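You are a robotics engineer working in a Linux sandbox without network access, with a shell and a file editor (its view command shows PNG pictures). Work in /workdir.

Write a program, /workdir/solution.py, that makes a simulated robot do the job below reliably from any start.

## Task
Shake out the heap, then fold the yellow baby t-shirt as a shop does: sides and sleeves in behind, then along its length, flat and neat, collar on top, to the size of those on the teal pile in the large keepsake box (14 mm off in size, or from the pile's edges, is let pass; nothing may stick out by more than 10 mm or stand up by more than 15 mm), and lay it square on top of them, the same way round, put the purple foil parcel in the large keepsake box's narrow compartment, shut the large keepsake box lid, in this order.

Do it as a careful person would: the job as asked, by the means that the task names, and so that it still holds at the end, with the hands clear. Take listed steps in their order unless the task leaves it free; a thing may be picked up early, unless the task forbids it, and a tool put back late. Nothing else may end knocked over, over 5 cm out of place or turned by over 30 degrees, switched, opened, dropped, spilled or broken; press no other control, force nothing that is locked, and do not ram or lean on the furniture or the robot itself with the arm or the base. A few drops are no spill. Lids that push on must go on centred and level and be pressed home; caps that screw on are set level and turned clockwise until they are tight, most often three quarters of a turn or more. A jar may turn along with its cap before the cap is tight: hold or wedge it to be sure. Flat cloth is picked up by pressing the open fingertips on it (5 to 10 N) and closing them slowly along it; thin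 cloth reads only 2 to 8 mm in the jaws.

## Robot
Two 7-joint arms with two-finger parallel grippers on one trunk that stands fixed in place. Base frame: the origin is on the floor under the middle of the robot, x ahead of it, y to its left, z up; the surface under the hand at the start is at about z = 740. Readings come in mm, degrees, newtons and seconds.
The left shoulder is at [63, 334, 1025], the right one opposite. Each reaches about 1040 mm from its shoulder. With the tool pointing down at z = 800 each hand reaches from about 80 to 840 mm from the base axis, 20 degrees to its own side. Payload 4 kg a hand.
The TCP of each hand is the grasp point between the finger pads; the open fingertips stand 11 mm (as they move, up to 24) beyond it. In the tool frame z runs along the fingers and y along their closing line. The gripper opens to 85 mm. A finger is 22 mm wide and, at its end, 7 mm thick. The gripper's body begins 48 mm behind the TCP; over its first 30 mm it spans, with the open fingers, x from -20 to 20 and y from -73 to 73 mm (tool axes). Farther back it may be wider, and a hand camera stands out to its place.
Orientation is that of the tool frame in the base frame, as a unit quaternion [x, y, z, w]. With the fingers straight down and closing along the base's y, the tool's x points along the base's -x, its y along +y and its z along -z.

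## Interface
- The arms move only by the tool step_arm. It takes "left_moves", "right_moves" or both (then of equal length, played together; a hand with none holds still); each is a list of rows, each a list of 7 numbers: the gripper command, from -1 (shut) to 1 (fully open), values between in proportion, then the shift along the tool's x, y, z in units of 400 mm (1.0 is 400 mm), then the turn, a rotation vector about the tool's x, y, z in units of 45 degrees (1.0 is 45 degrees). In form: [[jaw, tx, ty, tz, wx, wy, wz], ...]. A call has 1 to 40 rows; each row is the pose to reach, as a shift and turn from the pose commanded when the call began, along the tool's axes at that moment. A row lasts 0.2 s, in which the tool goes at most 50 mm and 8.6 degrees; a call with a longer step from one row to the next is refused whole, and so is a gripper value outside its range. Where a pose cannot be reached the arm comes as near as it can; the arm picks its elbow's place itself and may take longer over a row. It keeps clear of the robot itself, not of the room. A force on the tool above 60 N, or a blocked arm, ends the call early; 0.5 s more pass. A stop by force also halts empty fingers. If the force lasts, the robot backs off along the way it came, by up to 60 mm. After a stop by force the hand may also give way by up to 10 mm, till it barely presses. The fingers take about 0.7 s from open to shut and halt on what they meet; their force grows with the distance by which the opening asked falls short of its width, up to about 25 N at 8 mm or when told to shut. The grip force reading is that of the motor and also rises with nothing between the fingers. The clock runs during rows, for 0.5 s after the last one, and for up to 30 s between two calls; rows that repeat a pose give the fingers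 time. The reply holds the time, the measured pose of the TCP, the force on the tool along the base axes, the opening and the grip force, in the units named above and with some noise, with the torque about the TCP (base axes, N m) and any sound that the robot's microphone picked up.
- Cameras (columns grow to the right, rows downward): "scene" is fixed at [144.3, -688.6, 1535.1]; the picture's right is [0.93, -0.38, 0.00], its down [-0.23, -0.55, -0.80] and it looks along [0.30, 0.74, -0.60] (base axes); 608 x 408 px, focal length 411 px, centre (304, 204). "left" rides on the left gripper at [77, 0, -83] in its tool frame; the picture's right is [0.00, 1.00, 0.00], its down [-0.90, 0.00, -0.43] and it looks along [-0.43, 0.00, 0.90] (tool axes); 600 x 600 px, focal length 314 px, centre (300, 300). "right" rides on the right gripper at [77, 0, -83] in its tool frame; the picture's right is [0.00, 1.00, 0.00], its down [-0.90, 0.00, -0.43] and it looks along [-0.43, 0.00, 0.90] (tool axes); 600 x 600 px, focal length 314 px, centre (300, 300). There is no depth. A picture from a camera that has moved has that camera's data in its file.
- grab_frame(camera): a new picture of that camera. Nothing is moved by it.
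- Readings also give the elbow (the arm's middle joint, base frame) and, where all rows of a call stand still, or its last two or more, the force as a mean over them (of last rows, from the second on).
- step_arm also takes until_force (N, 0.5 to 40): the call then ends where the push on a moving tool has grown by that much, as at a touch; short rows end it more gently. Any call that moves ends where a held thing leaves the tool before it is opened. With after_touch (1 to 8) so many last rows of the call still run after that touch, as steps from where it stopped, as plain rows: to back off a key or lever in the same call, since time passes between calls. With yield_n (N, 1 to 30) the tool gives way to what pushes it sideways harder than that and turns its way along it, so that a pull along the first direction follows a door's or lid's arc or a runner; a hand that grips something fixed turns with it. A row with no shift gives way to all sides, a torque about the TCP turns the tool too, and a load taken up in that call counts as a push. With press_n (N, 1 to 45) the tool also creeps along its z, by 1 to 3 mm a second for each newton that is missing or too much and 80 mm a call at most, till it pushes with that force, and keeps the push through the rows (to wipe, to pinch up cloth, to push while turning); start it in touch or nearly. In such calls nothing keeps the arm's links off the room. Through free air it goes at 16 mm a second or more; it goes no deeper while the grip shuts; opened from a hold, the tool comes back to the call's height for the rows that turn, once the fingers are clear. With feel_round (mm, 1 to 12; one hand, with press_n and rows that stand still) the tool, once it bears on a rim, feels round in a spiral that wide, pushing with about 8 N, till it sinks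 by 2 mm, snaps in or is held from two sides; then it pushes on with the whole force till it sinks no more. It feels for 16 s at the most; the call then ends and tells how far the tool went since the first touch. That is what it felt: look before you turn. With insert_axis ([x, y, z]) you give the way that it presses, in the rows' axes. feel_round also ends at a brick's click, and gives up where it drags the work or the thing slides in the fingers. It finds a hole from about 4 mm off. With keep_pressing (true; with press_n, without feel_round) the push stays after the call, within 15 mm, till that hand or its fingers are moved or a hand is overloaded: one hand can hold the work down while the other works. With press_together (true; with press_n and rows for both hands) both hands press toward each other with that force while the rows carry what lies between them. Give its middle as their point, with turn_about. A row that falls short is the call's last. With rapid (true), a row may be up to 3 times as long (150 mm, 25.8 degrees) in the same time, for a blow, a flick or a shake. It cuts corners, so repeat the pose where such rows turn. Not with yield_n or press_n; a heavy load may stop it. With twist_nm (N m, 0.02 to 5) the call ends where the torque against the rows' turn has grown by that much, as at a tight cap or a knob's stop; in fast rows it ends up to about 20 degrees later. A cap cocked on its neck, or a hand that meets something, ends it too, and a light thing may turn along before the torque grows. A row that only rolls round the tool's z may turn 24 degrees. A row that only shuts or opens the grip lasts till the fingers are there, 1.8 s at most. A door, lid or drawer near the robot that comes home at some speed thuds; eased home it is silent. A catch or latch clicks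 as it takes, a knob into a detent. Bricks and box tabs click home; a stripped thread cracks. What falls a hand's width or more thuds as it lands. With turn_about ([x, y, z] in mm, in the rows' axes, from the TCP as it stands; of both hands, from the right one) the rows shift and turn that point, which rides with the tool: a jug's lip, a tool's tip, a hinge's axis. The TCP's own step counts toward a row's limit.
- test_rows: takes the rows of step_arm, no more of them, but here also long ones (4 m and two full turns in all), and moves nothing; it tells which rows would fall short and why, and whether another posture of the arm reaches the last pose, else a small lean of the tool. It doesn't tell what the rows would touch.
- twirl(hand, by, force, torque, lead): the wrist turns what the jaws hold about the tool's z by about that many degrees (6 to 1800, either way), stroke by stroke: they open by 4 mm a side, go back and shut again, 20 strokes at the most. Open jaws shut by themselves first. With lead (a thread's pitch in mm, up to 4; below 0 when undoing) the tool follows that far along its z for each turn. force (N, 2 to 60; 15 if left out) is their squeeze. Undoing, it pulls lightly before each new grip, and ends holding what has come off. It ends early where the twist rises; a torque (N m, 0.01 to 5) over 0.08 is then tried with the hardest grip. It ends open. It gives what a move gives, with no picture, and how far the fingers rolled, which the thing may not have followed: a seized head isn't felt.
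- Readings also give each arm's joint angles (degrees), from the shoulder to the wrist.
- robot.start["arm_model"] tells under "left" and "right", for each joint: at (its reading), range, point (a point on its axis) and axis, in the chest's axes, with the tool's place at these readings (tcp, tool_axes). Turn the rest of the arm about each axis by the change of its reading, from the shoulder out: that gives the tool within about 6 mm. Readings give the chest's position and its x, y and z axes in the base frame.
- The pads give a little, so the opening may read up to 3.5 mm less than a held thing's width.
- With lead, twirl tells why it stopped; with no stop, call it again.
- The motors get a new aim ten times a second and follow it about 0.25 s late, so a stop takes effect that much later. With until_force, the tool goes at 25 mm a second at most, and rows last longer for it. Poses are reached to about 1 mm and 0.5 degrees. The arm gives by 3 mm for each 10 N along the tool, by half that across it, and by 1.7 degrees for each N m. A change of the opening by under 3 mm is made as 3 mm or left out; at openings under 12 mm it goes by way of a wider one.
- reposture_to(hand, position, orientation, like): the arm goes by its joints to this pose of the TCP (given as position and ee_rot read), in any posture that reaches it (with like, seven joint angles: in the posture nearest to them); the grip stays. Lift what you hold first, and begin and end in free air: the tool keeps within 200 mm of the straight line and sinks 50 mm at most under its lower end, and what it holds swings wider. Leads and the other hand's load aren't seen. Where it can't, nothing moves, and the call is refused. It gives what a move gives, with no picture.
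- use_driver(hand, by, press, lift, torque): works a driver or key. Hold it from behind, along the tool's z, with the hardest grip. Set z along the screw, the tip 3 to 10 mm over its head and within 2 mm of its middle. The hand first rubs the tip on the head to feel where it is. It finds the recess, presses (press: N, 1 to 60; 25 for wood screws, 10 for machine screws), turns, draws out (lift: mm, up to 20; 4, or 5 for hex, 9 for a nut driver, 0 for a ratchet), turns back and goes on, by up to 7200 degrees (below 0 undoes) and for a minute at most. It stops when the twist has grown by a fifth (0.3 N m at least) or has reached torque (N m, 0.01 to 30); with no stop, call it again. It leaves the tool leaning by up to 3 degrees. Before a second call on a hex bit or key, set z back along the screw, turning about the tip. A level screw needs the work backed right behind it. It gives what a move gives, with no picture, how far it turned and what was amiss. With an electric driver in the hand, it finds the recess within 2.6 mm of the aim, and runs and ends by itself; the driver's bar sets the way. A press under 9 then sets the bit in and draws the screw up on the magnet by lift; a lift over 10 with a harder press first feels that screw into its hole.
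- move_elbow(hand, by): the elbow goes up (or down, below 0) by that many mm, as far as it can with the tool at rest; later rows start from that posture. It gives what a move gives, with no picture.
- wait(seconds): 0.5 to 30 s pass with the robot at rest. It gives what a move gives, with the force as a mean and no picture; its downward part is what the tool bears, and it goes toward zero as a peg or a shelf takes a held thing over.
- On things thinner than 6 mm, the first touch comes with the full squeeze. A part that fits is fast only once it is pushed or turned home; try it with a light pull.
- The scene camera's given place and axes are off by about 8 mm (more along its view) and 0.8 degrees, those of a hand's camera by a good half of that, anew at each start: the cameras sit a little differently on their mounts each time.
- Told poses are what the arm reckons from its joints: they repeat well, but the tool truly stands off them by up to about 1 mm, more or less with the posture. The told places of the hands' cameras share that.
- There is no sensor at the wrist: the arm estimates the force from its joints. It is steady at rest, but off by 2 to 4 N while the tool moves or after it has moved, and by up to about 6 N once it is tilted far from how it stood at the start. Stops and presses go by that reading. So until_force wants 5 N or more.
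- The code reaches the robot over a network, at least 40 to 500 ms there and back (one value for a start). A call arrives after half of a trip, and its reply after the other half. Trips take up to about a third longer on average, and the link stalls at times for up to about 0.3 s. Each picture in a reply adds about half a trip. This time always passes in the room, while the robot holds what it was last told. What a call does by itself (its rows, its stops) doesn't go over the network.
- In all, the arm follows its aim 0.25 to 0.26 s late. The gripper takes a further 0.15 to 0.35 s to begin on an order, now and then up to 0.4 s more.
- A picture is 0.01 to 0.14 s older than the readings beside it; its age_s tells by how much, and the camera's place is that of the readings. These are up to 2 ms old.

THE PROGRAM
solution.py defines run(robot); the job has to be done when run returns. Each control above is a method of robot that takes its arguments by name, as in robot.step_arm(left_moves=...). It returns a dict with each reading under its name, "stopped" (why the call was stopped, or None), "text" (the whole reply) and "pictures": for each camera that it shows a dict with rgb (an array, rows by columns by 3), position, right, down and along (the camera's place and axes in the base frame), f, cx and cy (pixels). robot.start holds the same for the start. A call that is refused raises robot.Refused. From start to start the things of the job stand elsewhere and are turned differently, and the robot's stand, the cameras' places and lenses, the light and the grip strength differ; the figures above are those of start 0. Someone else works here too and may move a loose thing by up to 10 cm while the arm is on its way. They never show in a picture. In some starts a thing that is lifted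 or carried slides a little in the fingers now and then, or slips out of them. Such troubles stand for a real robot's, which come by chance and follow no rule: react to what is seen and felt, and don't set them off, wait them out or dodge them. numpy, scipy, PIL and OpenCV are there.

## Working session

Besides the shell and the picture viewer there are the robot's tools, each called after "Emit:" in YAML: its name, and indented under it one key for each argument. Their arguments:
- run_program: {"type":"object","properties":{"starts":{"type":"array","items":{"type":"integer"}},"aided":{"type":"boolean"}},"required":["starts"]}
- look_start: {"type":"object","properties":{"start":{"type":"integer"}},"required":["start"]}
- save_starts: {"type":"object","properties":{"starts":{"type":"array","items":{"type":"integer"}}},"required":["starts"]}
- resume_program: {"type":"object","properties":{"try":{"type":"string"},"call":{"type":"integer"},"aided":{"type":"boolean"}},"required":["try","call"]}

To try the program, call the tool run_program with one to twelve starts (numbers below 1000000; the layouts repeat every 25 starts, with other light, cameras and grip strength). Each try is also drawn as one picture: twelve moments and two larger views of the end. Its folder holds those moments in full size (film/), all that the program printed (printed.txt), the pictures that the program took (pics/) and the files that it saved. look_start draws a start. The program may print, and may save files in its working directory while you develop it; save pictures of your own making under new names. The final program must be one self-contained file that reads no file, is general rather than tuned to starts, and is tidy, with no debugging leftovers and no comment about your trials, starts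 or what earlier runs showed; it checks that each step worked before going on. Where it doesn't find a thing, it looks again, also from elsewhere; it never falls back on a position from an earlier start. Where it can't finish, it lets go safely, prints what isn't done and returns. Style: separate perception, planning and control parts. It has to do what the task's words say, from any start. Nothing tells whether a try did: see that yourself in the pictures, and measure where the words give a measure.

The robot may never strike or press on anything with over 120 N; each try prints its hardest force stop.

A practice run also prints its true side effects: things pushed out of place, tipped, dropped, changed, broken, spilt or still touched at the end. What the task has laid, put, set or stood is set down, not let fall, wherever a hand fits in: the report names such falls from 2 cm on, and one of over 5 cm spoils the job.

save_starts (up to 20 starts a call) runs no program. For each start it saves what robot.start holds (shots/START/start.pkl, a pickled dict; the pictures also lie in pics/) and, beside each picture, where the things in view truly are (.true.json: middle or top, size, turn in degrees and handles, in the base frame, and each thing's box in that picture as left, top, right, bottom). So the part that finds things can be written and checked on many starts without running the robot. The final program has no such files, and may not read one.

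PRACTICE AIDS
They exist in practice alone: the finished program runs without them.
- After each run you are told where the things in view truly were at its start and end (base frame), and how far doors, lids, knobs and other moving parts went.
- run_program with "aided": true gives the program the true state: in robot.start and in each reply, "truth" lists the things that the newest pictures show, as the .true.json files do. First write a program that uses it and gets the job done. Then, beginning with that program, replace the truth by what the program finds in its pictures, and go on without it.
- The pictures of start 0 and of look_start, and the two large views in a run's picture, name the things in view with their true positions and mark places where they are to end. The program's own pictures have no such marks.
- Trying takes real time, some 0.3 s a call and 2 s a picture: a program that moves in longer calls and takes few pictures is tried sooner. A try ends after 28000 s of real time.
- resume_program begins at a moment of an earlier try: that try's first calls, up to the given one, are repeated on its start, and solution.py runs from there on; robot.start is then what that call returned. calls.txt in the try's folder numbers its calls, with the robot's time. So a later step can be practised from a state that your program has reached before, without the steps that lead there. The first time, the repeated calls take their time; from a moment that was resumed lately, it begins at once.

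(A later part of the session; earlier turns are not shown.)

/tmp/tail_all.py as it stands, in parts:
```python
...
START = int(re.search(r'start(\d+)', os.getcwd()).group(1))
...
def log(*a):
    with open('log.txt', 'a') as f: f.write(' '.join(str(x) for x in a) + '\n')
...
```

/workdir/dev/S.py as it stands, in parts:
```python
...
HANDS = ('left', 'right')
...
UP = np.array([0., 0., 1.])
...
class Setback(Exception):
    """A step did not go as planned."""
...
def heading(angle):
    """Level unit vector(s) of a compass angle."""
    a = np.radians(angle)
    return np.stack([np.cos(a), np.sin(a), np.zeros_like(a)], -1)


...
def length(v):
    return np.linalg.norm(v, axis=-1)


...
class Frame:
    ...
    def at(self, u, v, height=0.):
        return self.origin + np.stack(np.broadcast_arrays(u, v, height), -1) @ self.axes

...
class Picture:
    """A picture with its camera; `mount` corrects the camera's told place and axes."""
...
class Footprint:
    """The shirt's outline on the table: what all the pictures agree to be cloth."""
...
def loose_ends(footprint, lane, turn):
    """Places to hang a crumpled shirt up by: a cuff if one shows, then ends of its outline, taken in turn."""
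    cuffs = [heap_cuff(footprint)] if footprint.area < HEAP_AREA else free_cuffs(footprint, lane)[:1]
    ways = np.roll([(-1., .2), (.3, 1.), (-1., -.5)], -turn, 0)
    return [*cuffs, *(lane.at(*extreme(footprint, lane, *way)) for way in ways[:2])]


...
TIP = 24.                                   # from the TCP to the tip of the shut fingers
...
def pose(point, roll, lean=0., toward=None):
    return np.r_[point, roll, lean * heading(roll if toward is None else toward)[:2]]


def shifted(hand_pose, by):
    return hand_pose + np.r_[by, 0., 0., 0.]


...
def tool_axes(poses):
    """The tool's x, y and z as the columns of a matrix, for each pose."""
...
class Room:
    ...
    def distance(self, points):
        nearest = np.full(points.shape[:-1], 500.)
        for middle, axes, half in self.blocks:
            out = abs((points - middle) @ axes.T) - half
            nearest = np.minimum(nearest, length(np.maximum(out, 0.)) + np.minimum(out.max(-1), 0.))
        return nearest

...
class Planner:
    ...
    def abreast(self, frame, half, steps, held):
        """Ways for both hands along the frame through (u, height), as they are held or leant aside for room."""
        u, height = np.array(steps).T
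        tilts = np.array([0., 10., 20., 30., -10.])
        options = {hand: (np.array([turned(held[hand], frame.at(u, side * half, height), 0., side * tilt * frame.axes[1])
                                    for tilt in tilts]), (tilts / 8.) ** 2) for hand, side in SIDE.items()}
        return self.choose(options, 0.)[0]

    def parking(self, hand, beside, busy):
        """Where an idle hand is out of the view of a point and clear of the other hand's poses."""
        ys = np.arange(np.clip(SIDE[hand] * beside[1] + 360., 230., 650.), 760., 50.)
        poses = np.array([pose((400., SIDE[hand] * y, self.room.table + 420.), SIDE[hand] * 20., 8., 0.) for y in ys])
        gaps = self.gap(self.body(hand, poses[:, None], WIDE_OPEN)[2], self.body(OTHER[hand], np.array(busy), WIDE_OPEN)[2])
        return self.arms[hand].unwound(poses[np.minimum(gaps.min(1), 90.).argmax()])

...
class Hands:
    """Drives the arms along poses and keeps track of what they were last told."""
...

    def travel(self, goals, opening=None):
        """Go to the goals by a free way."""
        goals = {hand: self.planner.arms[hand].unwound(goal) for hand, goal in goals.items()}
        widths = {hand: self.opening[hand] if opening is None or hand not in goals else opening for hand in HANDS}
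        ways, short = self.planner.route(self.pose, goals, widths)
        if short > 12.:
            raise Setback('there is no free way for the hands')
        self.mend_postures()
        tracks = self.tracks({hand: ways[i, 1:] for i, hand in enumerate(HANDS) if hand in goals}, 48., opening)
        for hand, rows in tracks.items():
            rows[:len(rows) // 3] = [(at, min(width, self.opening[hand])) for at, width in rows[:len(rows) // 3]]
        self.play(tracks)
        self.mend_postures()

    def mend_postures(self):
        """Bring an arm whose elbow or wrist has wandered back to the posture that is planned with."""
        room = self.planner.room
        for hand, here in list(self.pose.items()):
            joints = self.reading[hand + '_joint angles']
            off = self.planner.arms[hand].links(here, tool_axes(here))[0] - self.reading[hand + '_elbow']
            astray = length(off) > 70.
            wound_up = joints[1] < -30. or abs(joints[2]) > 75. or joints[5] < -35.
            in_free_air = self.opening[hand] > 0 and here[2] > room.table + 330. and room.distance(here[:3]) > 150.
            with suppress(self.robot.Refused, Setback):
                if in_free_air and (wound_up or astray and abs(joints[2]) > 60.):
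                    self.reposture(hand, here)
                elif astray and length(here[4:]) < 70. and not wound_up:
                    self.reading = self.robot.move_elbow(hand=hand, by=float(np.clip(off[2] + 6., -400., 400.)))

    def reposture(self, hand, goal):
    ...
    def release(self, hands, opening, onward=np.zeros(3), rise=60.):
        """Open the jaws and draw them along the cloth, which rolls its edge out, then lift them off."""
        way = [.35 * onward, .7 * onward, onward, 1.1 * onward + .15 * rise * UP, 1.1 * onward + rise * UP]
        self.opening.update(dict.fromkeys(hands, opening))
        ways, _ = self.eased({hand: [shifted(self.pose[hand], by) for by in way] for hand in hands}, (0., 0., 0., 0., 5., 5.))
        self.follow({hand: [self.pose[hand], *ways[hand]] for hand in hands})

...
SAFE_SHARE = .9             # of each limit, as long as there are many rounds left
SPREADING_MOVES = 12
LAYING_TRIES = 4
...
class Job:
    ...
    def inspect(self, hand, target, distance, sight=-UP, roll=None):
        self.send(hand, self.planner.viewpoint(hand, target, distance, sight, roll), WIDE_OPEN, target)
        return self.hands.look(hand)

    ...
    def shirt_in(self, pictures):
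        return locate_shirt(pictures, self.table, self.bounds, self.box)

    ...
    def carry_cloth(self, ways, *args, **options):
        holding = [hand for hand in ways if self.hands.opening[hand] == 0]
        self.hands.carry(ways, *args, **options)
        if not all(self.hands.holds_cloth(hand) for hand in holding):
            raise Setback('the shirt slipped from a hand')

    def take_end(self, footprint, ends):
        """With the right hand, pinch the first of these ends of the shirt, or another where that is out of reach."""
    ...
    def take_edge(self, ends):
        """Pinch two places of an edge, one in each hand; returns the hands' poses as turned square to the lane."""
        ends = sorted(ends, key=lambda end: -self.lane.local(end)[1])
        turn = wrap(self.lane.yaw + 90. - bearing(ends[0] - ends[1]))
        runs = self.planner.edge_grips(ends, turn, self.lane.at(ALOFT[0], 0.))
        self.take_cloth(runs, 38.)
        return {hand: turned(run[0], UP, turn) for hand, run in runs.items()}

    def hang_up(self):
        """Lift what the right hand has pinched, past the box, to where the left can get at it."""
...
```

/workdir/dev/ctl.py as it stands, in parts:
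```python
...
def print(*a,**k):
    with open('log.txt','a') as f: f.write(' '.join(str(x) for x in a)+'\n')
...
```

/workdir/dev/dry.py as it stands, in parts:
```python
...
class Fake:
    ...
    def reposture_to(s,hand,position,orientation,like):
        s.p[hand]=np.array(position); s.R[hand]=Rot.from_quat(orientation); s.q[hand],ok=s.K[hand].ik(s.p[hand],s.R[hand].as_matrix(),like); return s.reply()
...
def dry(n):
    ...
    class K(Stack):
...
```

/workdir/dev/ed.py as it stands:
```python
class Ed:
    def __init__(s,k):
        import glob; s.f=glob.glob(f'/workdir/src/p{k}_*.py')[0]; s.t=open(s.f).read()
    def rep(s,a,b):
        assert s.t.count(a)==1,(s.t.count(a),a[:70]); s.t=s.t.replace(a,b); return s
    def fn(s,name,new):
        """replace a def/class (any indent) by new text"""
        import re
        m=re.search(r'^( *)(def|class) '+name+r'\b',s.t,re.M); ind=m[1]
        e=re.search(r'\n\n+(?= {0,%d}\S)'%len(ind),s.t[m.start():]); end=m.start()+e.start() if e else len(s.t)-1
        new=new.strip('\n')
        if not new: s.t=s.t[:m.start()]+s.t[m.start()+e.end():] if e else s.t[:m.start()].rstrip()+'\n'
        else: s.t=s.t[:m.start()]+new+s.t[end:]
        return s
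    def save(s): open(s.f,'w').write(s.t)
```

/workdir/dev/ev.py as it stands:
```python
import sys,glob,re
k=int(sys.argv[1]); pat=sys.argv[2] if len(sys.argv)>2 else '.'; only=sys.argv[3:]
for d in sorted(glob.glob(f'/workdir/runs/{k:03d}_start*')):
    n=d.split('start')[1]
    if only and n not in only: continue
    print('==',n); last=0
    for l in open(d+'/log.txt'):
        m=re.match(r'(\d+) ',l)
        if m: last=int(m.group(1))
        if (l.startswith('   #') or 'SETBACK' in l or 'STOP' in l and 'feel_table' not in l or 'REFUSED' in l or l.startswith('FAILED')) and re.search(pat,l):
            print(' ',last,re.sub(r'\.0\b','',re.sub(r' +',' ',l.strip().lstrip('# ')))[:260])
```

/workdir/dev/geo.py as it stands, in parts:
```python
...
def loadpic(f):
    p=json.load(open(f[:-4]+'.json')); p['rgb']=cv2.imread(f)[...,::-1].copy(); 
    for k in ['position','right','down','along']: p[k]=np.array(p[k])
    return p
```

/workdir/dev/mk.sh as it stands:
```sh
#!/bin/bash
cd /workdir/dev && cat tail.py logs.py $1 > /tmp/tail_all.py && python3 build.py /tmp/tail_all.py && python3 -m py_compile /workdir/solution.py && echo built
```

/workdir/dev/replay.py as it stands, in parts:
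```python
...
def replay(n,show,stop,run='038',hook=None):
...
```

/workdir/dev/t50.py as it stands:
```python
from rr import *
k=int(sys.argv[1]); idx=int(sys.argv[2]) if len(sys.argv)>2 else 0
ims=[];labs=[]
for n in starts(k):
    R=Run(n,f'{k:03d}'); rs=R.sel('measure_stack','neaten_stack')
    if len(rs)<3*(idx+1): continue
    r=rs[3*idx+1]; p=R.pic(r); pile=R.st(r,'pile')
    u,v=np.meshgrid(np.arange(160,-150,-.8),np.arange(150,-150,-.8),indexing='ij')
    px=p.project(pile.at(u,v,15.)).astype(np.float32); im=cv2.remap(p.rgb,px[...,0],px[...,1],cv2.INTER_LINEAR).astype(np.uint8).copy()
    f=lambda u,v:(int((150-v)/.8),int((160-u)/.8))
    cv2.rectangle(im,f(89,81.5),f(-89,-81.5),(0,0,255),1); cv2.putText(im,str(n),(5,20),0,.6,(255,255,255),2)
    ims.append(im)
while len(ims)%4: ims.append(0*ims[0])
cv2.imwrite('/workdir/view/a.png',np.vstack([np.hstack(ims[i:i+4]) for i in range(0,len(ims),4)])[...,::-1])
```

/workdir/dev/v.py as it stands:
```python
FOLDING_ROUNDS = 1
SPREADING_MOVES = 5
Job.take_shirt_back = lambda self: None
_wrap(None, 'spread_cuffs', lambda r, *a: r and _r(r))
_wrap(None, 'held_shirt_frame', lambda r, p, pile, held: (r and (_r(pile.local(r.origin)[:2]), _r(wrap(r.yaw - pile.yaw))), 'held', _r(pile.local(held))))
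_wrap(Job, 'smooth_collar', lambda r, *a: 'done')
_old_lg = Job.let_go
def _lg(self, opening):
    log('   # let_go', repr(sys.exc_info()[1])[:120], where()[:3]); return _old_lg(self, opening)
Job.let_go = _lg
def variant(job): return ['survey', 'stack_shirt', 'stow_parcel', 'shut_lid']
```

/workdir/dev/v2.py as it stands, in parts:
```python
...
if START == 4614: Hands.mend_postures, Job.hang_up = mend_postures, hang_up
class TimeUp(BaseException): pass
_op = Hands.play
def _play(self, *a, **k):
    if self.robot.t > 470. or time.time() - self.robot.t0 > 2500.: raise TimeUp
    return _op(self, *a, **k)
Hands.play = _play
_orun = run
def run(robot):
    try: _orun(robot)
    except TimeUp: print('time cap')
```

```bash
cd /workdir/runs; grep -H "STOP\|SETBACK\|!!\|REFUSED" 039_*/log.txt | grep -v "feel_table\|set_down_parcel" | sed 's/  */ /g; s/039_start//; s/.log.txt//' | cut -c1-560; echo; grep -v PIC 039_start4764/log.txt | sed 's/  */ /g' | awk '/^[0-9]+ /{n=$1} n>=56 && n<=84' | cut -c1-330
```

```text
4611:172 [438|2395] shut_lid step 10 r[ 468.9 -241.9 854.9 11.8 9.2 -89.1] F[-0.2 1. 3.2] w43.9 el44 q[ 55 76 13 75 44 102 -55] g0.0 !! heard: thud
4614:174 [418|2484] shut_lid step 10 r[ 279.4 -526.7 860.1 -51.7 64.4 55.6] F[2.2 2.8 1.8] w44.1 el82 q[-82 66 18 109 -50 101 94] g0.1 !! heard: thud
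4700:174 [416|2469] shut_lid step 10 l[417.6 163.9 858.3 6.9 1.7 -89.1] F[2.3 1.3 3.3] w44.4 el21 q[-22 69 5 112 -67 93 87] g0.1 !! heard: thud
4705:130 [337|2187] send<smooth_collar<fold_onto_pile move 0 l[536.7 -77.8 892.4 112.8 35.4 -2.1] F[ 1.2 -0.5 -0.3] w23.5 el100 q[ 77 39 36 95 9 27 -172] g0.1 !! left hand out of reach, approached as far as the arm can: row 1
4705:174 [438|2342] shut_lid step 10 r[353.8 -73.4 854.7 38.4 48.2 -75.5] F[-1.2 0.3 -1.2] w44.0 el50 q[ 86 75 14 78 40 102 -57] g0.2 !! heard: thud
4708:158 [472|2418] shut_lid step 10 r[ 369.4 -284.8 856.7 25.2 29.8 -84.2] F[-0.7 -0.7 -4.8] w44.3 el23 q[ 59 69 -3 108 50 94 -84] g0.1 !! heard: thud
4716:177 [430|2392] shut_lid step 10 l[317.5 315.2 855.9 12.9 11.6 -88.9] F[ 0.7 -1. -1.4] w44.5 el8 q[-56 70 0 113 -41 88 86] g0.1 !! heard: thud
4736:160 [431|2286] shut_lid step 10 r[ 470. -238.1 856.4 11.8 9.5 -88.7] F[0.7 3.2 0.6] w44.1 el46 q[ 56 76 14 75 44 102 -54] g0.2 !! heard: thud
4739:169 [437|2421] shut_lid step 10 r[ 282. -528.5 861.4 -51. 63.9 55.9] F[-1.2 -1. 2.2] w44.5 el84 q[-81 66 19 109 -51 102 94] g0.0 !! heard: thud
4764:74 [206|1410] send<inspect<shirt_outline step 7 l[372.4 48.1 983.7 2.3 12.1 -9.6] F[-0.2 -0.7 -0.9] w84.8 el252 q[ 108 36 103 111 133 -69 -175] g0.0 r[ 399.3 -408.2 1159.5 -20. 8. -0.2] F[ 1.9 -0.6 -0.2] w84.8 el11 q[ 5 -2 19 84 -1 90 -6] g0.1 !! left hand out of reach, approached as far as the arm can: row 4 (row 4: the arm would meet the robot's body; short by 11.0 mm and 1.0 degrees)
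4764:SETBACK Setback('a move ended early: out of reach') ['stack_shirt', 'new', 'fold_side', 'shirt_outline', 'inspect', 'send', 'travel', '_play', 'play']
4764:79 [213|1420] step 2 l[372.4 48.3 984.3 2.2 12. -9.5] F[-1. 0. 0.] w60.0 el251 q[ 108 36 103 111 133 -69 -175] g0.1 r[ 399.8 -408. 1189.9 -20. 8.1 -0.2] F[-0.5 0.2 -1.9] w60.0 el9 q[ 4 -1 19 77 -2 96 -6] g0.0 !! left hand out of reach, approached as far as the arm can: row 1 (row 1: the arm would meet the robot's body; short by 29.0 mm and 0.0 degrees)
4764:103 [273|1510] shut_lid step 10 r[ 281.8 -529.9 860.6 -51.5 63.9 55.5] F[0.8 0.7 0.8] w44.0 el1 q[-93 65 1 108 -45 90 84] g0.1 !! heard: thud

56 [155|1149] shake_and_lay<lay_by_edge<lay_by_hem step 7 l[578.7 158.3 807.3 -81.8 1.5 -9.5] F[ 1. -0.2 -1. ] w24.4 el13 q[11 42 -3 88 -9 47 75] g0.1 r[609.1 -58.8 806.5 97.8 -0.5 3.9] F[ 0.1 -0.2 -1.5] w24.4 el90 q[ 10 55 -30 66 23 63 58] g0.0 
 # lay_by_hem done
57 [156|1152] send<inspect<shirt_outline move 0 r[609.5 -58.7 806.6 97.8 -0.5 3.8] F[ 0.3 1.7 -1.7] w24.4 el56 q[ 16 53 -18 66 12 62 65] g0.0 
58 [161|1157] send<inspect<shirt_outline step 19 l[ 368.3 23.7 1123.6 8. 8.5 0.3] F[0.2 0.7 0.4] w85.2 el14 q[ 60 12 14 75 4 88 -55] g0.1 r[ 400.5 -334.2 1159.5 -20.1 8.3 0. ] F[ 1. 1.1 -0.7] w85.2 el11 q[ 12 -3 12 85 1 90 -20] g0.0 
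60 [162|1161] send<inspect<shirt_outline step 2 l[ 421.8 24.1 1127.4 7.9 0.1 0.1] F[ 0. 0.1 -0.2] w85.2 el27 q[ 50 23 18 59 -7 99 -43] g0.1 r[ 400.1 -333.8 1159.3 -19.9 8.3 -0. ] F[0.9 0.2 0.2] w85.2 el11 q[ 12 -3 12 85 1 90 -20] g0.0 
 # pile_moved False
 # pile_moved False
 # find_hem (([582.6, 48.0, 739.7], 185.8, 251.6), 'area', np.int64(91927), 'print', np.int64(0))
 # __init__ ('flaw 0.72 width 252 depth 342 sleeves', [[133.4, 163.4], [86.2, -204.6]], 'area', np.int64(91927))
62 [166|1167] take_cloth<turn_over<fold_side step 8 l[579.5 -74. 800.5 5.8 -0. 0.3] F[0.3 0.3 1.6] w32.5 el31 q[ 43 60 15 50 -13 72 -37] g0.0 r[ 399.9 -434.1 1159.8 -19.8 8.3 0.1] F[0.2 1.8 0.2] w32.5 el9 q[ 3 -1 23 83 -2 90 0] g0.0 
63 [174|1239] take_cloth<turn_over<fold_side step 13 l[578.7 -73.1 743.5 6.1 0.2 0.5] F[ 0. -0.7 0.8] w3.2 el32 q[ 44 63 14 53 -14 65 -37] g4.1 
64 [177|1261] carry_cloth<turn_over<fold_side step 9 l[569.3 21.4 751.8 5.9 3.8 -34.5] F[ 1.1 -1. -1.4] w3.2 el78 q[ 1 54 -20 94 -38 27 16] g4.1 
65 [180|1274] turn_over<fold_side<stack_shirt step 7 l[566.1 45.2 820.3 5.8 3.8 -34.5] F[ 1.7 0.2 -0.9] w20.0 el63 q[ 0 45 -18 95 -36 35 12] g0.2 
 # turn_over [326.1, -117.8, 70.0, 11.0, 22.0]
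66 [182|1277] send<inspect<shirt_outline step 8 l[ 368. 23.9 1123.1 8.3 8.5 -0.1] F[-0.4 -0.5 -0.6] w85.2 el5 q[ 47 12 -3 75 7 87 -58] g0.0 r[ 399.7 -333.2 1160.1 -20.1 8.1 -0.3] F[ 0.5 -0.8 -0.9] w85.2 el10 q[ 12 -3 11 85 1 90 -20] g0.2 
68 [183|1280] send<inspect<shirt_outline step 2 l[ 421.6 23.6 1127.9 8. 0.2 0.2] F[-1.3 1.8 -1.2] w85.2 el4 q[ 40 23 -1 58 1 99 -49] g0.1 r[ 399.6 -333.4 1160.1 -20.1 8.1 -0.3] F[-0.3 0.3 -0.6] w85.2 el10 q[ 12 -3 12 85 1 90 -20] g0.0 
 # pile_moved False
 # pile_moved False
70 [187|1286] take_cloth<turn_over<fold_side step 8 l[ 399. -148.9 799.2 -4.2 24.9 -1.6] F[0.2 0.4 0.1] w32.0 el23 q[ 72 44 9 92 28 36 -84] g0.1 r[ 399.7 -508.7 1158.8 -19.8 8. -0. ] F[-0.6 1.2 -0.1] w32.5 el6 q[-6 4 29 78 -6 92 14] g0.1 
71 [196|1361] take_cloth<turn_over<fold_side step 13 l[ 400.1 -148.7 747.4 -4.1 24.9 -1.5] F[-0.1 1. 0.6] w4.0 el34 q[ 74 50 11 93 29 29 -88] g4.7 
72 [199|1389] carry_cloth<turn_over<fold_side step 14 l[379. 50.4 752.2 -4. 17.5 -21.7] F[ 0.3 -1.4 -0.2] w4.0 el91 q[ 56 39 28 140 46 -34 -80] g4.9 
73 [202|1404] turn_over<fold_side<stack_shirt step 7 l[376.8 76.9 822. -4.1 16.1 -20.7] F[0.8 0.4 0. ] w20.0 el26 q[ 42 22 14 138 74 -15 -103] g0.1 
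 # turn_over [140.2, -173.8, 74.0, 13.0, 25.0]
74 [206|1410] send<inspect<shirt_outline step 7 l[372.4 48.1 983.7 2.3 12.1 -9.6] F[-0.2 -0.7 -0.9] w84.8 el252 q[ 108 36 103 111 133 -69 -175] g0.0 r[ 399.3 -408.2 1159.5 -20. 8. -0.2] F[ 1.9 -0.6 -0.2] w84.8 el11 q[ 5 -2 19 84 -1 90 -6] g0.1 !! left hand out of reach, approached as far as the arm can: row 4 (row 4: the arm wou
 # fold_side raised a move ended early: out of reach
SETBACK Setback('a move ended early: out of reach') ['stack_shirt', 'new', 'fold_side', 'shirt_outline', 'inspect', 'send', 'travel', '_play', 'play']
75 [207|1411] put_down_cloth<_put<stack_shirt wait 0 l[372.5 48.4 983.3 2.2 12. -9.5] F[-0.2 -0.4 -0.9] w84.8 el251 q[ 108 36 102 111 133 -69 -175] g0.1 r[ 399.4 -408.4 1159.5 -20. 8. -0.1] F[ 1.7 -0.9 -0.3] w84.8 el11 q[ 5 -2 19 84 -1 90 -6] g0.0 
 # let_go Setback('a move ended early: out of reach') ['_lg', 'put_down_cloth', '_put']
76 [208|1413] let_go<_lg<put_down_cloth wait 0 l[372.5 48.3 983.2 2.2 12. -9.5] F[-0.2 -0.4 -0.9] w84.8 el251 q[ 108 36 102 111 133 -69 -175] g0.0 r[ 399.3 -408.4 1159.5 -20. 8. -0.1] F[ 1.7 -0.8 -0.3] w84.8 el11 q[ 5 -2 19 84 -1 90 -6] g0.0 
77 [211|1416] let_go<_lg<put_down_cloth step 3 l[372.5 48.3 983.2 2.2 12. -9.5] F[-0.2 -0.4 -0.9] w40.0 el251 q[ 108 36 102 111 133 -69 -175] g0.0 r[ 399.3 -408.4 1159.5 -20. 8. -0.1] F[ 1.8 -0.7 -0.2] w40.0 el11 q[ 5 -2 19 84 -1 90 -6] g0.2 
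 # stack_shirt raised the shirt could not be folded
FAILED stack_shirt Traceback (most recent call last):
 File "solution.py", line 2135, in run
 try: getattr(job, step)()
 ~~~~~~~~~~~~~~~~~~^^
 File "solution.py", line 2151, in new
 try: r = old(*a, **k)
 ~~~^^^^^^^^^
 File "solution.py", line 1913, in stack_shirt
 raise Setback('the shirt could not be folded')
<run_path>.Setback: the shirt could not be folded

78 [212|1419] step 1 l[372.5 48.4 983.2 2.2 12. -9.5] F[-0.2 -0.4 -0.9] w60.0 el251 q[ 108 36 102 111 133 -69 -175] g0.0 r[ 399.3 -408.4 1159.5 -20. 8. -0.1] F[ 1.8 -0.9 -0.3] w60.0 el11 q[ 5 -2 19 84 -1 90 -6] g0.1 
79 [213|1420] step 2 l[372.4 48.3 984.3 2.2 12. -9.5] F[-1. 0. 0.] w60.0 el251 q[ 108 36 103 111 133 -69 -175] g0.1 r[ 399.8 -408. 1189.9 -20. 8.1 -0.2] F[-0.5 0.2 -1.9] w60.0 el9 q[ 4 -1 19 77 -2 96 -6] g0.0 !! left hand out of reach, approached as far as the arm can: row 1 (row 1: the arm would meet the robot's body; short by 
80 [215|1423] send<inspect<measure_parcel step 6 l[360.3 284.5 923.5 -8.5 7.8 -0. ] F[ 0.2 -0.5 -1.2] w84.8 el185 q[ 90 24 105 128 148 -55 -139] g0.0 r[ 399.6 -230.3 1159.8 -19.8 7.9 -0.1] F[-0.2 -0.2 -0.5] w85.2 el4 q[ 20 0 1 82 3 91 -38] g0.1 
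82 [218|1429] send<take_parcel<move_parcel step 13 l[ 397.8 639.7 1158.9 20.1 7.7 0.1] F[-1. -0.4 -1.4] w70.0 el125 q[ -5 26 75 64 146 -104 -132] g0.1 r[422. 279.7 819.8 42.7 3.6 3.4] F[-0.7 -1.1 -0.2] w70.0 el32 q[ 56 64 -14 39 15 74 -22] g0.1 
83 [232|1444] send<take_parcel<move_parcel repo 0 l[ 399.9 638.6 1159.3 20. 7.9 -0.1] F[ 1.1 -0.2 0.5] w70.0 el1 q[-44 16 4 63 -7 96 27] g0.1 
```

```bash
cd /workdir/dev; python3 ev.py 39 'held_shirt|flaw|raised|find_hem' 4724 4708 4700 | cut -c1-170; python3 t50.py 39 2>&1 | cut -c1-220 | tail -30
```

```text
== 4700
  29 find_hem (None, 'area', np.int64(23514), 'print', np.int64(280))
  50 find_hem (([435.2, 444.6, 739.8], -17.4, 243.7), 'area', np.int64(65006), 'print', np.int64(1399))
  60 find_hem (([744.7, 362, 739.8], 178, 249.6), 'area', np.int64(93820), 'print', np.int64(0))
  60 __init__ ('flaw 0.98 width 250 depth 337 sleeves', [[114.3, 189.1], [89.3, -202.1]], 'area', np.int64(93820))
  124 held_shirt_frame (([8.2, 1.1], -2.5), 'held', [34, 0, 17])
  128 held_shirt_frame (([1.3, -0], -1), 'held', [27.1, 0.1, 17])
== 4708
  29 find_hem (None, 'area', np.int64(23532), 'print', np.int64(275))
  49 find_hem (([324.8, -21.8, 740.1], -2.6, 240.6), 'area', np.int64(65236), 'print', np.int64(1580))
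  60 find_hem (([629.2, -25.3, 740.1], 188.2, 247.4), 'area', np.int64(89813), 'print', np.int64(0))
  60 __init__ ('flaw 0.73 width 247 depth 342 sleeves', [[134.4, 175.8], [76.4, -194.2]], 'area', np.int64(89813))
  120 held_shirt_frame (([1.5, 1.9], -1.7), 'held', [34, 0, 17])
== 4724
  29 find_hem (None, 'area', np.int64(23820), 'print', np.int64(190))
  48 find_hem (([331, 312, 740], -10.4, 250.4), 'area', np.int64(65415), 'print', np.int64(1136))
  60 find_hem (([638.8, 268.8, 740], 182.4, 243.1), 'area', np.int64(88909), 'print', np.int64(0))
  60 __init__ ('flaw 1.03 width 243 depth 336 sleeves', [[78, 160.9], [73.7, -171.3]], 'area', np.int64(88909))
  70 find_hem (([341.9, 273.6, 740], -0.4, 244.2), 'area', np.int64(88710), 'print', np.int64(1168))
  81 find_hem (([626.3, 261.5, 740], 179.5, 242.2), 'area', np.int64(92662), 'print', np.int64(0))
  81 __init__ ('flaw 0.51 width 242 depth 346 sleeves', [[85.6, 194.9], [88.3, -197.8]], 'area', np.int64(92662))
  143 held_shirt_frame (([-3.8, -2.5], 1.9), 'held', [34, 0, 17])
  147 held_shirt_frame (([-0.7, -0.6], 0.6), 'held', [37.3, 1.1, 17])
```

```bash
cd /workdir/dev; cat > t104.py <<'E'
from replay import *
import dry
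dry.ELBOW=int(sys.argv[1])
J,R=replay(4614,range(0),26)
R.tick=lambda *a,**k:None
fs=[f for f in R.files if 'left' in f]; num=lambda f:int(os.path.basename(f)[:-9])
park={'left':pose((420.,25.,1128.),8.),'right':pose((400.,-333.,1160.),-20.,8.,0.)}
for k,ids in enumerate([(87,90,92),(110,112),(121,124),(135,137),(166,168),(177,180),(189,191,193),(210,213)]):
    P=[Picture(loadpic(f),J.hands.mount['left']) for f in fs if num(f) in ids]
    fp=Footprint(P,J.shirt_in(P),J.bounds,J.box)
    for h in HANDS: J.hands.reposture(h,park[h]); J.hands.opening[h]=85.
    ends=np.roll(loose_ends(fp,J.lane,k),-1,0); R.issues=[]
    try:
        J.take_end(fp,ends); g=J.hands.pose['right'].copy(); q=R.q['right'].copy()
        tr=[]; ok=R.K['right'].ik
        def ik(*a,**kw):
            r=ok(*a,**kw)
            if kw.get('iters')==12: tr.append(r[0].copy())
            return r
        R.K['right'].ik=ik; J.hang_up(); R.K['right'].ik=ok; tr=np.array(tr)
        print(ids[0],'ends',ends[:,:2].round().tolist(),'grip',g,'q',q,'\n     min',tr.min(0),'max',tr.max(0),'end',J.hands.pose['right'],[i[2] for i in R.issues],flush=True)
    except Setback as e: print(ids[0],'SETBACK',e)
E
python3 t104.py 1 > /tmp/a1 & python3 t104.py 0 > /tmp/a0; wait; cat /tmp/a1 /tmp/a0; grep -h "would meet" ../runs/*/log.txt | sed 's/  */ /g' | grep -v "^$" | awk '{print}' | cut -c1-330 | head -14
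```

```text
lane [196.  -4. 740.] 8.0 bounds [ 196.  997. -819.  840.] box [ 386. -347.  740.] 15.962211857390242
stop ['26', '59.5', 's', 'step_arm']
87 ends [[171.0, 12.0], [298.0, 146.0], [358.0, -32.0]] grip [181.  15. 747.  -1. -15.   0.] q [ 60.  39.   1. 115. -24.  36. -39.] 
     min [  3.  -3.   0.  92. -54.  43. -42.] max [ 58.  36.   9. 112. -13.  76.  95.] end [ 420.  -54. 1250.   90.   14.   53.] []
110 ends [[261.0, 13.0], [525.0, 95.0]] grip [271.  14. 744. -13.   0.   0.] q [ 59.  38.   1. 115.  -2.  27. -70.] 
     min [  1.  -4.  -1.  94. -54.  34. -70.] max [ 59.  33.   7. 113.  -1.  76.  96.] end [ 420.  -54. 1250.   90.   14.   53.] []
121 ends [[220.0, 9.0], [220.0, 4.0]] grip [229.  11. 745. -10.  -5.   1.] q [ 60.  37.   1. 117. -12.  28. -58.] 
     min [  0.  -4.  -1.  94. -54.  36. -58.] max [ 59.  32.   8. 114.  -6.  76.  96.] end [ 420.  -54. 1250.   90.   14.   53.] []
135 ends [[209.0, 61.0], [232.0, 87.0], [355.0, -143.0]] grip [216.  53. 747. -66.  -6.  14.] q [ 59.  36.   1. 123. -49.  18. -77.] 
     min [ -1.  -3.  -3.  94. -54.  26. -98.] max [ 62.  32.  11. 121. -20.  76.  96.] end [ 420.  -54. 1250.   90.   14.   53.] []
166 ends [[551.0, 67.0], [271.0, -53.0], [561.0, 61.0]] grip [541.  65. 744. 174.   0.   0.] q [ 40.  58.   1.  64.  -2.  58. 136.] 
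     min [ 10.  -4.   2.  59. -53.  61.  95.] max [ 41.  55.   9.  94.  -1.  75. 135.] end [ 420.  -54. 1250.   90.   14.   53.] []
177 ends [[270.0, -68.0], [206.0, 81.0], [375.0, -100.0]] grip [275. -60. 744.  39.   0.   0.] q [ 52.  34.   2. 126.  -3.  20. -10.] 
     min [  4.  -5.   1.  94. -54.  28. -10.] max [ 52.  28.   7. 123.  -1.  76.  95.] end [ 420.  -54. 1250.   90.   14.   53.] []
189 ends [[172.0, 12.0], [366.0, 77.0], [172.0, -15.0]] grip [182.  12. 747. -18. -14.   5.] q [ 58.  37.   1. 120. -31.  30. -46.] 
     min [  1.  -3.  -1.  94. -54.  38. -54.] max [ 57.  34.   9. 117. -15.  76.  96.] end [ 420.  -54. 1250.   90.   14.   53.] []
210 ends [[245.0, -36.0], [504.0, 68.0]] grip [255. -33. 744.  -6.   0.   0.] q [ 58.  35.   2. 124.  -2.  21. -60.] 
     min [  0.  -4.  -2.  94. -54.  29. -59.] max [ 56.  29.   7. 121.  -1.  76.  96.] end [ 420.  -54. 1250.   90.   14.   53.] []
lane [196.  -4. 740.] 8.0 bounds [ 196.  997. -819.  840.] box [ 386. -347.  740.] 15.962211857390242
stop ['26', '59.5', 's', 'step_arm']
87 ends [[171.0, 12.0], [298.0, 146.0], [358.0, -32.0]] grip [181.  15. 747.  -1. -15.   0.] q [ 42.  42. -24. 115.   4.  33. -66.] 
     min [-32.  -3. -45.  91. -56.  40. -64.] max [ 38.  39. -25. 111.   4.  78.  97.] end [ 420.  -54. 1250.   90.   14.   53.] []
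110 ends [[261.0, 13.0], [525.0, 95.0]] grip [271.  14. 744. -13.   0.   0.] q [ 46.  40. -17. 114.  23.  29. -93.] 
     min [-19.  -4. -40.  94. -55.  36. -90.] max [ 43.  35. -20. 112.  20.  77.  97.] end [ 420.  -54. 1250.   90.   14.   53.] []
121 ends [[220.0, 9.0], [220.0, 4.0]] grip [229.  11. 745. -10.  -5.   1.] q [ 45.  39. -20. 117.  16.  28. -85.] 
     min [-26.  -3. -43.  93. -56.  36. -81.] max [ 41.  35. -23. 113.  14.  77.  97.] end [ 420.  -54. 1250.   90.   14.   53.] []
135 ends [[209.0, 61.0], [232.0, 87.0], [355.0, -143.0]] grip [216.  53. 747. -66.  -6.  14.] q [  44.   38.  -19.  123.   -3.   12. -122.] 
     min [ -32.   -3.  -47.   93.  -56.   19. -120.] max [ 40.  34. -21. 120.  -3.  78.  97.] end [ 420.  -54. 1250.   90.   14.   53.] []
166 ends [[551.0, 67.0], [271.0, -53.0], [561.0, 61.0]] grip [541.  65. 744. 174.   0.   0.] q [ 25.  63. -34.  63.  34.  63. 115.] 
     min [-48.  -3. -53.  57. -57.  58.  96.] max [ 25.  60. -36.  93.  33.  80. 117.] end [ 420.  -54. 1250.   90.   14.   53.] []
177 ends [[270.0, -68.0], [206.0, 81.0], [375.0, -100.0]] grip [275. -60. 744.  39.   0.   0.] q [ 40.  36. -16. 125.  24.  22. -37.] 
     min [-13.  -4. -35.  94. -55.  30. -33.] max [ 35.  31. -14. 123.  21.  77.  96.] end [ 420.  -54. 1250.   90.   14.   53.] []
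189 ends [[172.0, 12.0], [366.0, 77.0], [172.0, -15.0]] grip [182.  12. 747. -18. -14.   5.] q [ 41.  40. -23. 119.  -0.  26. -77.] 
     min [-31.  -3. -43.  93. -56.  34. -75.] max [ 37.  37. -24. 116.  -0.  78.  97.] end [ 420.  -54. 1250.   90.   14.   53.] []
210 ends [[245.0, -36.0], [504.0, 68.0]] grip [255. -33. 744.  -6.   0.   0.] q [ 45.  36. -16. 123.  24.  23. -86.] 
     min [-17.  -4. -38.  94. -55.  31. -82.] max [ 39.  32. -17. 121.  21.  77.  96.] end [ 420.  -54. 1250.   90.   14.   53.] []
67 [196|840] shut_lid step 22 l[ 339.8 303.1 1170.6 20. -0.2 0.2] F[ 0.2 -0.2 1.4] w60.5 el1 q[ 4 -4 -1 83 0 101 -25] r[ 567.4 73.2 1047.5 146.7 60.7 -38.8] F[0.8 3.7 3.6] w60.5 el56 q[77 54 23 62 54 82 68] !! left hand out of reach, approached as far as the arm can: row 21 (row 21: the arm would meet the other arm; short by 4.0
87 [237|1431] fold_in_half<half<fold_shirt step 16 l[428. 399.7 777.9 -97.7 22.4 -12. ] F[ 1.7 0. -0.3] w1.7 el125 q[-57 37 -37 137 -11 -2 138] g41.6 r[ 418.7 278.4 794.5 -118.1 36.5 23.4] F[ 1.6 -0.5 2.2] w1.7 el139 q[ 94 57 40 94 -34 4 -165] g42.3 !! right hand out of reach, approached as far as the arm can: row 15 (row 15: th
89 [240|1457] step 2 l[428.4 402.3 807.1 -97.7 22.4 -11.7] F[-1.5 1. -0.6] w60.3 el115 q[-60 32 -40 135 -11 5 136] g0.1 r[ 418.6 278.6 794.6 -118.1 36.4 23.5] F[ 1.6 -0.4 1.4] w60.3 el140 q[ 94 56 40 94 -34 4 -165] g0.1 !! right hand out of reach, approached as far as the arm can: row 1 (row 1: the arm would meet the robot's bod
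398 [926|5096] shut_lid step 20 l[ 457.9 -178.1 1045.7 -146.3 84.9 23. ] F[-3.5 -0.4 1.8] w44.4 el7 q[82 57 -1 71 84 95 33] g0.1 !! left hand out of reach, approached as far as the arm can: row 7 (row 7: the arm would meet the other arm; short by 11.0 mm and 3.0 degrees)
427 [985|5172] shut_lid step 20 l[ 459.2 -178.3 1044.5 -143.8 83.1 28.6] F[-3. -1.2 2.7] w44.4 el3 q[83 60 2 65 81 97 38] g0.1 !! left hand out of reach, approached as far as the arm can: row 7 (row 7: the arm would meet the other arm; short by 14.0 mm and 4.0 degrees)
215 [596|4002] carry_cloth<shake_and_lay<lay_by_edge step 22 l[ 345.7 618.2 1116.4 -91.4 1.8 5.6] F[ 0.3 -1. -1. ] w2.3 el280 q[ 9 44 116 82 -45 108 -175] g32.7 r[ 347. 449.3 1115.1 135.2 -25.9 55.6] F[-3.1 1.9 1.2] w4.3 el58 q[ 43 58 -35 33 -25 61 87] g6.5 !! left hand out of reach, approached as far as the arm can: row 22 (row
216 [598|4016] shake_and_lay<lay_by_edge<lay_by_shoulders step 8 l[ 246.7 621.1 1113.1 -91.4 1.7 5.5] F[ 0.8 -0.9 -0.3] w2.3 el256 q[ 12 35 120 92 -34 100 -165] g33.1 r[ 254.5 448.2 1114.7 135.2 -25.9 55.7] F[-2.8 2.7 2.5] w4.3 el88 q[ 43 49 -38 54 -27 45 88] g7.1 !! right hand out of reach, approached as far as the arm can: row
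232 [661|4180] take_cloth<take_end<spread_shirt step 20 l[ 390.4 645.6 1160.7 23.1 7.8 0.2] F[ 0.7 0.2 -0.5] w40.3 el22 q[-54 16 -9 62 -3 96 22] g0.0 r[236.6 471.4 850.1 52.1 17.8 30.9] F[-0.3 -0.9 0.2] w39.7 el10 q[ 85 57 5 58 18 33 -43] g0.0 !! right hand out of reach, approached as far as the arm can: row 19 (row 19: the arm 
164 [381|2397] take_cloth<take_end<lay_by_ends step 13 r[312.8 476.3 803.3 33.5 29. 19.6] F[-1.2 -1.5 -0.6] w40.5 el13 q[ 81 72 -4 32 36 56 -64] g0.1 !! right hand out of reach, approached as far as the arm can: row 1 (row 1: the arm would meet the other arm; short by 33.0 mm and 0.0 degrees)
167 [384|2400] put_down_cloth<_put<spread_shirt step 3 l[ 402.7 683.7 1160.3 19.8 7.7 0.2] F[-0.7 -1. 0.8] w40.0 el28 q[-39 22 20 55 -14 100 35] g0.2 !! left hand out of reach, approached as far as the arm can: row 2 (row 2: the arm would meet the other arm; short by 33.0 mm and 0.0 degrees)
169 [386|2403] let_go<put_down_cloth<_put step 5 l[ 402.6 683.6 1160.4 19.8 7.7 0.3] F[-0.7 -0.9 0.9] w40.0 el27 q[-39 22 20 55 -14 100 34] g0.1 r[312.8 476.2 803.1 33.5 29. 19.6] F[-1.4 -1.9 -0.9] w40.5 el13 q[ 81 72 -4 32 36 56 -64] g0.1 !! right hand out of reach, approached as far as the arm can: row 3 (row 3: the arm would 
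174 [397|2420] take_cloth<take_end<lay_by_ends step 17 l[ 399.2 650.2 1160.7 20.2 8. -0.2] F[-0.2 -0.4 0.1] w40.5 el17 q[-39 18 14 61 -11 97 30] g0.0 r[314.7 453.5 810. 31.9 28.7 18.7] F[-1.8 -0.4 -0.7] w40.0 el14 q[ 80 68 -5 40 37 53 -67] g0.0 !! right hand out of reach, approached as far as the arm can: row 17 (row 17: the arm
177 [402|2424] let_go<put_down_cloth<_put step 5 l[ 399.3 649.1 1161.1 20.1 8. -0.3] F[-0.3 -1.6 0.5] w40.5 el18 q[-39 18 14 61 -11 97 30] g0.0 r[297.1 442.1 840.4 31.9 28.7 18.7] F[ 0.4 -1.2 -0.2] w40.0 el14 q[ 82 63 -4 45 37 54 -69] g0.0 !! right hand out of reach, approached as far as the arm can: row 5 (row 5: the arm would 
182 [414|2441] take_cloth<take_end<lay_by_ends step 18 l[ 401.5 644.1 1157.7 18.7 7.9 0.2] F[-0.9 -1.9 0. ] w40.0 el11 q[-40 17 10 62 -9 96 30] g0.0 r[321.7 447.3 830.5 33. 29.7 22.4] F[-1.2 -0.6 -2.1] w40.5 el11 q[ 80 63 -2 50 40 46 -71] g0.1 !! right hand out of reach, approached as far as the arm can: row 17 (row 17: the arm 
```

```bash
cd /workdir/dev; cp -r ../src src_039; cat > e301.py <<'E'
from ed import *
Ed(3).rep('''    def travel(self, goals, opening=None):
        """Go to the goals by a free way."""
''','''    def in_free_air(self, hand, height):
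        room, tip = self.planner.room, self.pose[hand][:3]
        return self.opening[hand] > 0 and tip[2] > room.table + height and room.distance(tip) > 150.

    def travel(self, goals, opening=None):
        """Go to the goals; an arm whose posture leaves it short of them is unwound, higher up, and goes on."""
        try:
            self.take_free_way(goals, opening)
        except Setback:
            stuck = [hand for hand in goals if length((self.pose[hand] - goals[hand])[:3]) > 15. and self.in_free_air(hand, 140.)]
            if self.reading['stopped'] or not stuck:
                raise
            for hand in stuck:
                self.reposture(hand, shifted(self.pose[hand], max(self.planner.room.table + 380. - self.pose[hand][2], 0.) * UP))
            self.take_free_way(goals, opening)

    def take_free_way(self, goals, opening):
''').rep('''        room = self.planner.room
        for hand, here in list''','''        for hand, here in list''').rep('''            in_free_air = self.opening[hand] > 0 and here[2] > room.table + 330. and room.distance(here[:3]) > 150.
''','').rep('''                if in_free_air and (wound''','''                if self.in_free_air(hand, 330.) and (wound''').save()
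E
python3 e301.py; python3 - <<'E'
t=open('v.py').read().replace('SPREADING_MOVES = 5','SPREADING_MOVES = 12')
t+='''
class TimeUp(BaseException): pass
_op = Hands.play
def _play(self, *a, **k):
    if time.time() - self.robot.t0 > 1850.: raise TimeUp
    return _op(self, *a, **k)
Hands.play = _play
def provoke_flip(job):
    H = job.hands; at = pose((376.8, 76.9, 860.), -4.1); at[4:] = 16.1, -20.7
    H.travel({'right': job.planner.parking('right', at, [at])}, 85.)
    ax = tool_axes(at)
    H.reading = H.robot.reposture_to(hand='left', position=(at[:3] - TIP * ax[:, 2]).tolist(), orientation=Rotation.from_matrix(ax).as_quat().tolist(), like=[42., 22., 14., 138., 130., -20., -160.])
    H.pose['left'] = at; H.opening['left'] = 85.
    job.inspect('left', job.lane.at(230., 0.), 500., .14 * heading(job.lane.yaw) - UP, job.lane.yaw); log('   # flip passed')
Job.provoke_flip = provoke_flip
if START >= 4900:
    def variant(job): return ['survey', 'provoke_flip', 'stack_shirt', 'stow_parcel', 'shut_lid']
else:
    _olh = Job.lay_by_hem; _once = []
    def _lh(self, hem, width):
        if _once: return _olh(self, hem, width)
        _once.append(1)
        held = self.take_edge(hem.at(9., np.array([1., -1.]) * (width / 2 - 16.)))
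        self.carry_cloth(self.planner.abreast(self.lane, 90., [(100., 160.), (110., 340.), (70., 150.), (90., 50.)], held), (0., 0., 0., 12., 14., 14.))
        self.hands.release(HANDS, 40.)
        raise Setback('provoked')
    Job.lay_by_hem = _lh
_orun = run
def run(robot):
    try: _orun(robot)
    except TimeUp: print('time cap')
'''
open('v3.py','w').write(t)
E
(timeout 100 python3 dry.py stack_shirt,stow_parcel,shut_lid 3 > /tmp/d14 2>&1 &) ; sleep 1; timeout 100 python3 dry.py stack_shirt 16; sleep 3; cat /tmp/d14; ./mk.sh v3.py
```

```text
   view [[[118, 321], [98, 286], [73, 241]], [[75, 293], [80, 342], [86, 390]]]
The shirt lies on the pile: 175 by 160 mm, 30 mm high, +2 and +0 mm off its middle.
16 lane [199. 533. 740.] 0.0 boxleft 283 yaw 2 parcel [176. 281.] calls 118 t 374 cpu 19 drift 96 
   view [[[85, 353], [73, 309], [57, 257]], [[500, 336], [519, 297], [542, 248]]]
The shirt lies on the pile: 175 by 160 mm, 30 mm high, +2 and +0 mm off its middle.
3 lane [298. 235. 740.] 8.0 boxleft 5 yaw -27 parcel [222. 255.] calls 137 t 427 cpu 17 drift 221 
built
```

```bash
cd /workdir; ls dev src runs | head -150; cat dev/build.py; wc -l src/*.py solution.py
```

```text
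dev:
S.py
__pycache__
build.py
clr.py
ctl.py
dry.py
dryv.py
e1.py
e10.py
e11.py
e12.py
e13.py
e14.py
e15.py
e2.py
e200.py
e3.py
e30.py
e300.py
e301.py
e31.py
e32.py
e4.py
e5.py
e6.py
ed.py
edges.json
ev.py
exp005.py
exp006.py
exp007.py
exp010.py
fake.py
geo.py
kin.py
lastpics.py
lg.py
logs.py
looks.py
mk.sh
mkr.sh
mkres.py
mont.py
relief.py
replay.py
res_state.py
rr.py
show.py
solution_038.py
src_023
src_034
src_035
src_036
src_037
src_038
src_039
summ.py
sv.py
t1.py
t10.py
t100.py
t101.py
t102.py
t103.py
t104.py
t11.py
t12.py
t12e.py
t13.py
t14.py
t15.py
t16.py
t17.py
t2.py
t20.py
t21.py
t22.py
t23.py
t24.py
t25.py
t26.py
t27.py
t28.py
t29.py
t3.py
t30.py
t31.py
t32.py
t33.py
t34.py
t35.py
t36.py
t37.py
t4.py
t40.py
t41.py
t42.py
t43.py
t44.py
t45.py
t46.py
t47.py
t48.py
t5.py
t50.py
t51.py
t52.py
t53.py
t54.py
t55.py
t56.py
t57.py
t58.py
t59.py
t6.py
t60.py
t61.py
t62.py
t63.py
t64.py
t65.py
t66.py
t7.py
t70.py
t71.py
t72.py
t73.py
t74.py
t8.py
t80.py
t81.py
t82.py
t83.py
t84.py
t85.py
t86.py
t9.py
t90.py
t91.py
t92.py
t93.py
t94.py
t95.py
tail.py
v.py
v2.py
v3.py
vlib.py
vr.py
import glob,sys
parts=sorted(glob.glob('/workdir/src/p[0-9]*.py'))
src=''.join(open(p).read() for p in parts)
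open('/workdir/dev/S.py','w').write(src)
if __name__=='__main__' and len(sys.argv)>1:
    extra=open(sys.argv[1]).read() if sys.argv[1]!='final' else ''
    open('/workdir/solution.py','w').write(src+extra)
   100 src/p0_head.py
   642 src/p1_see.py
   494 src/p2_plan.py
   213 src/p3_move.py
   653 src/p4_job.py
  2252 solution.py
  4354 total
```

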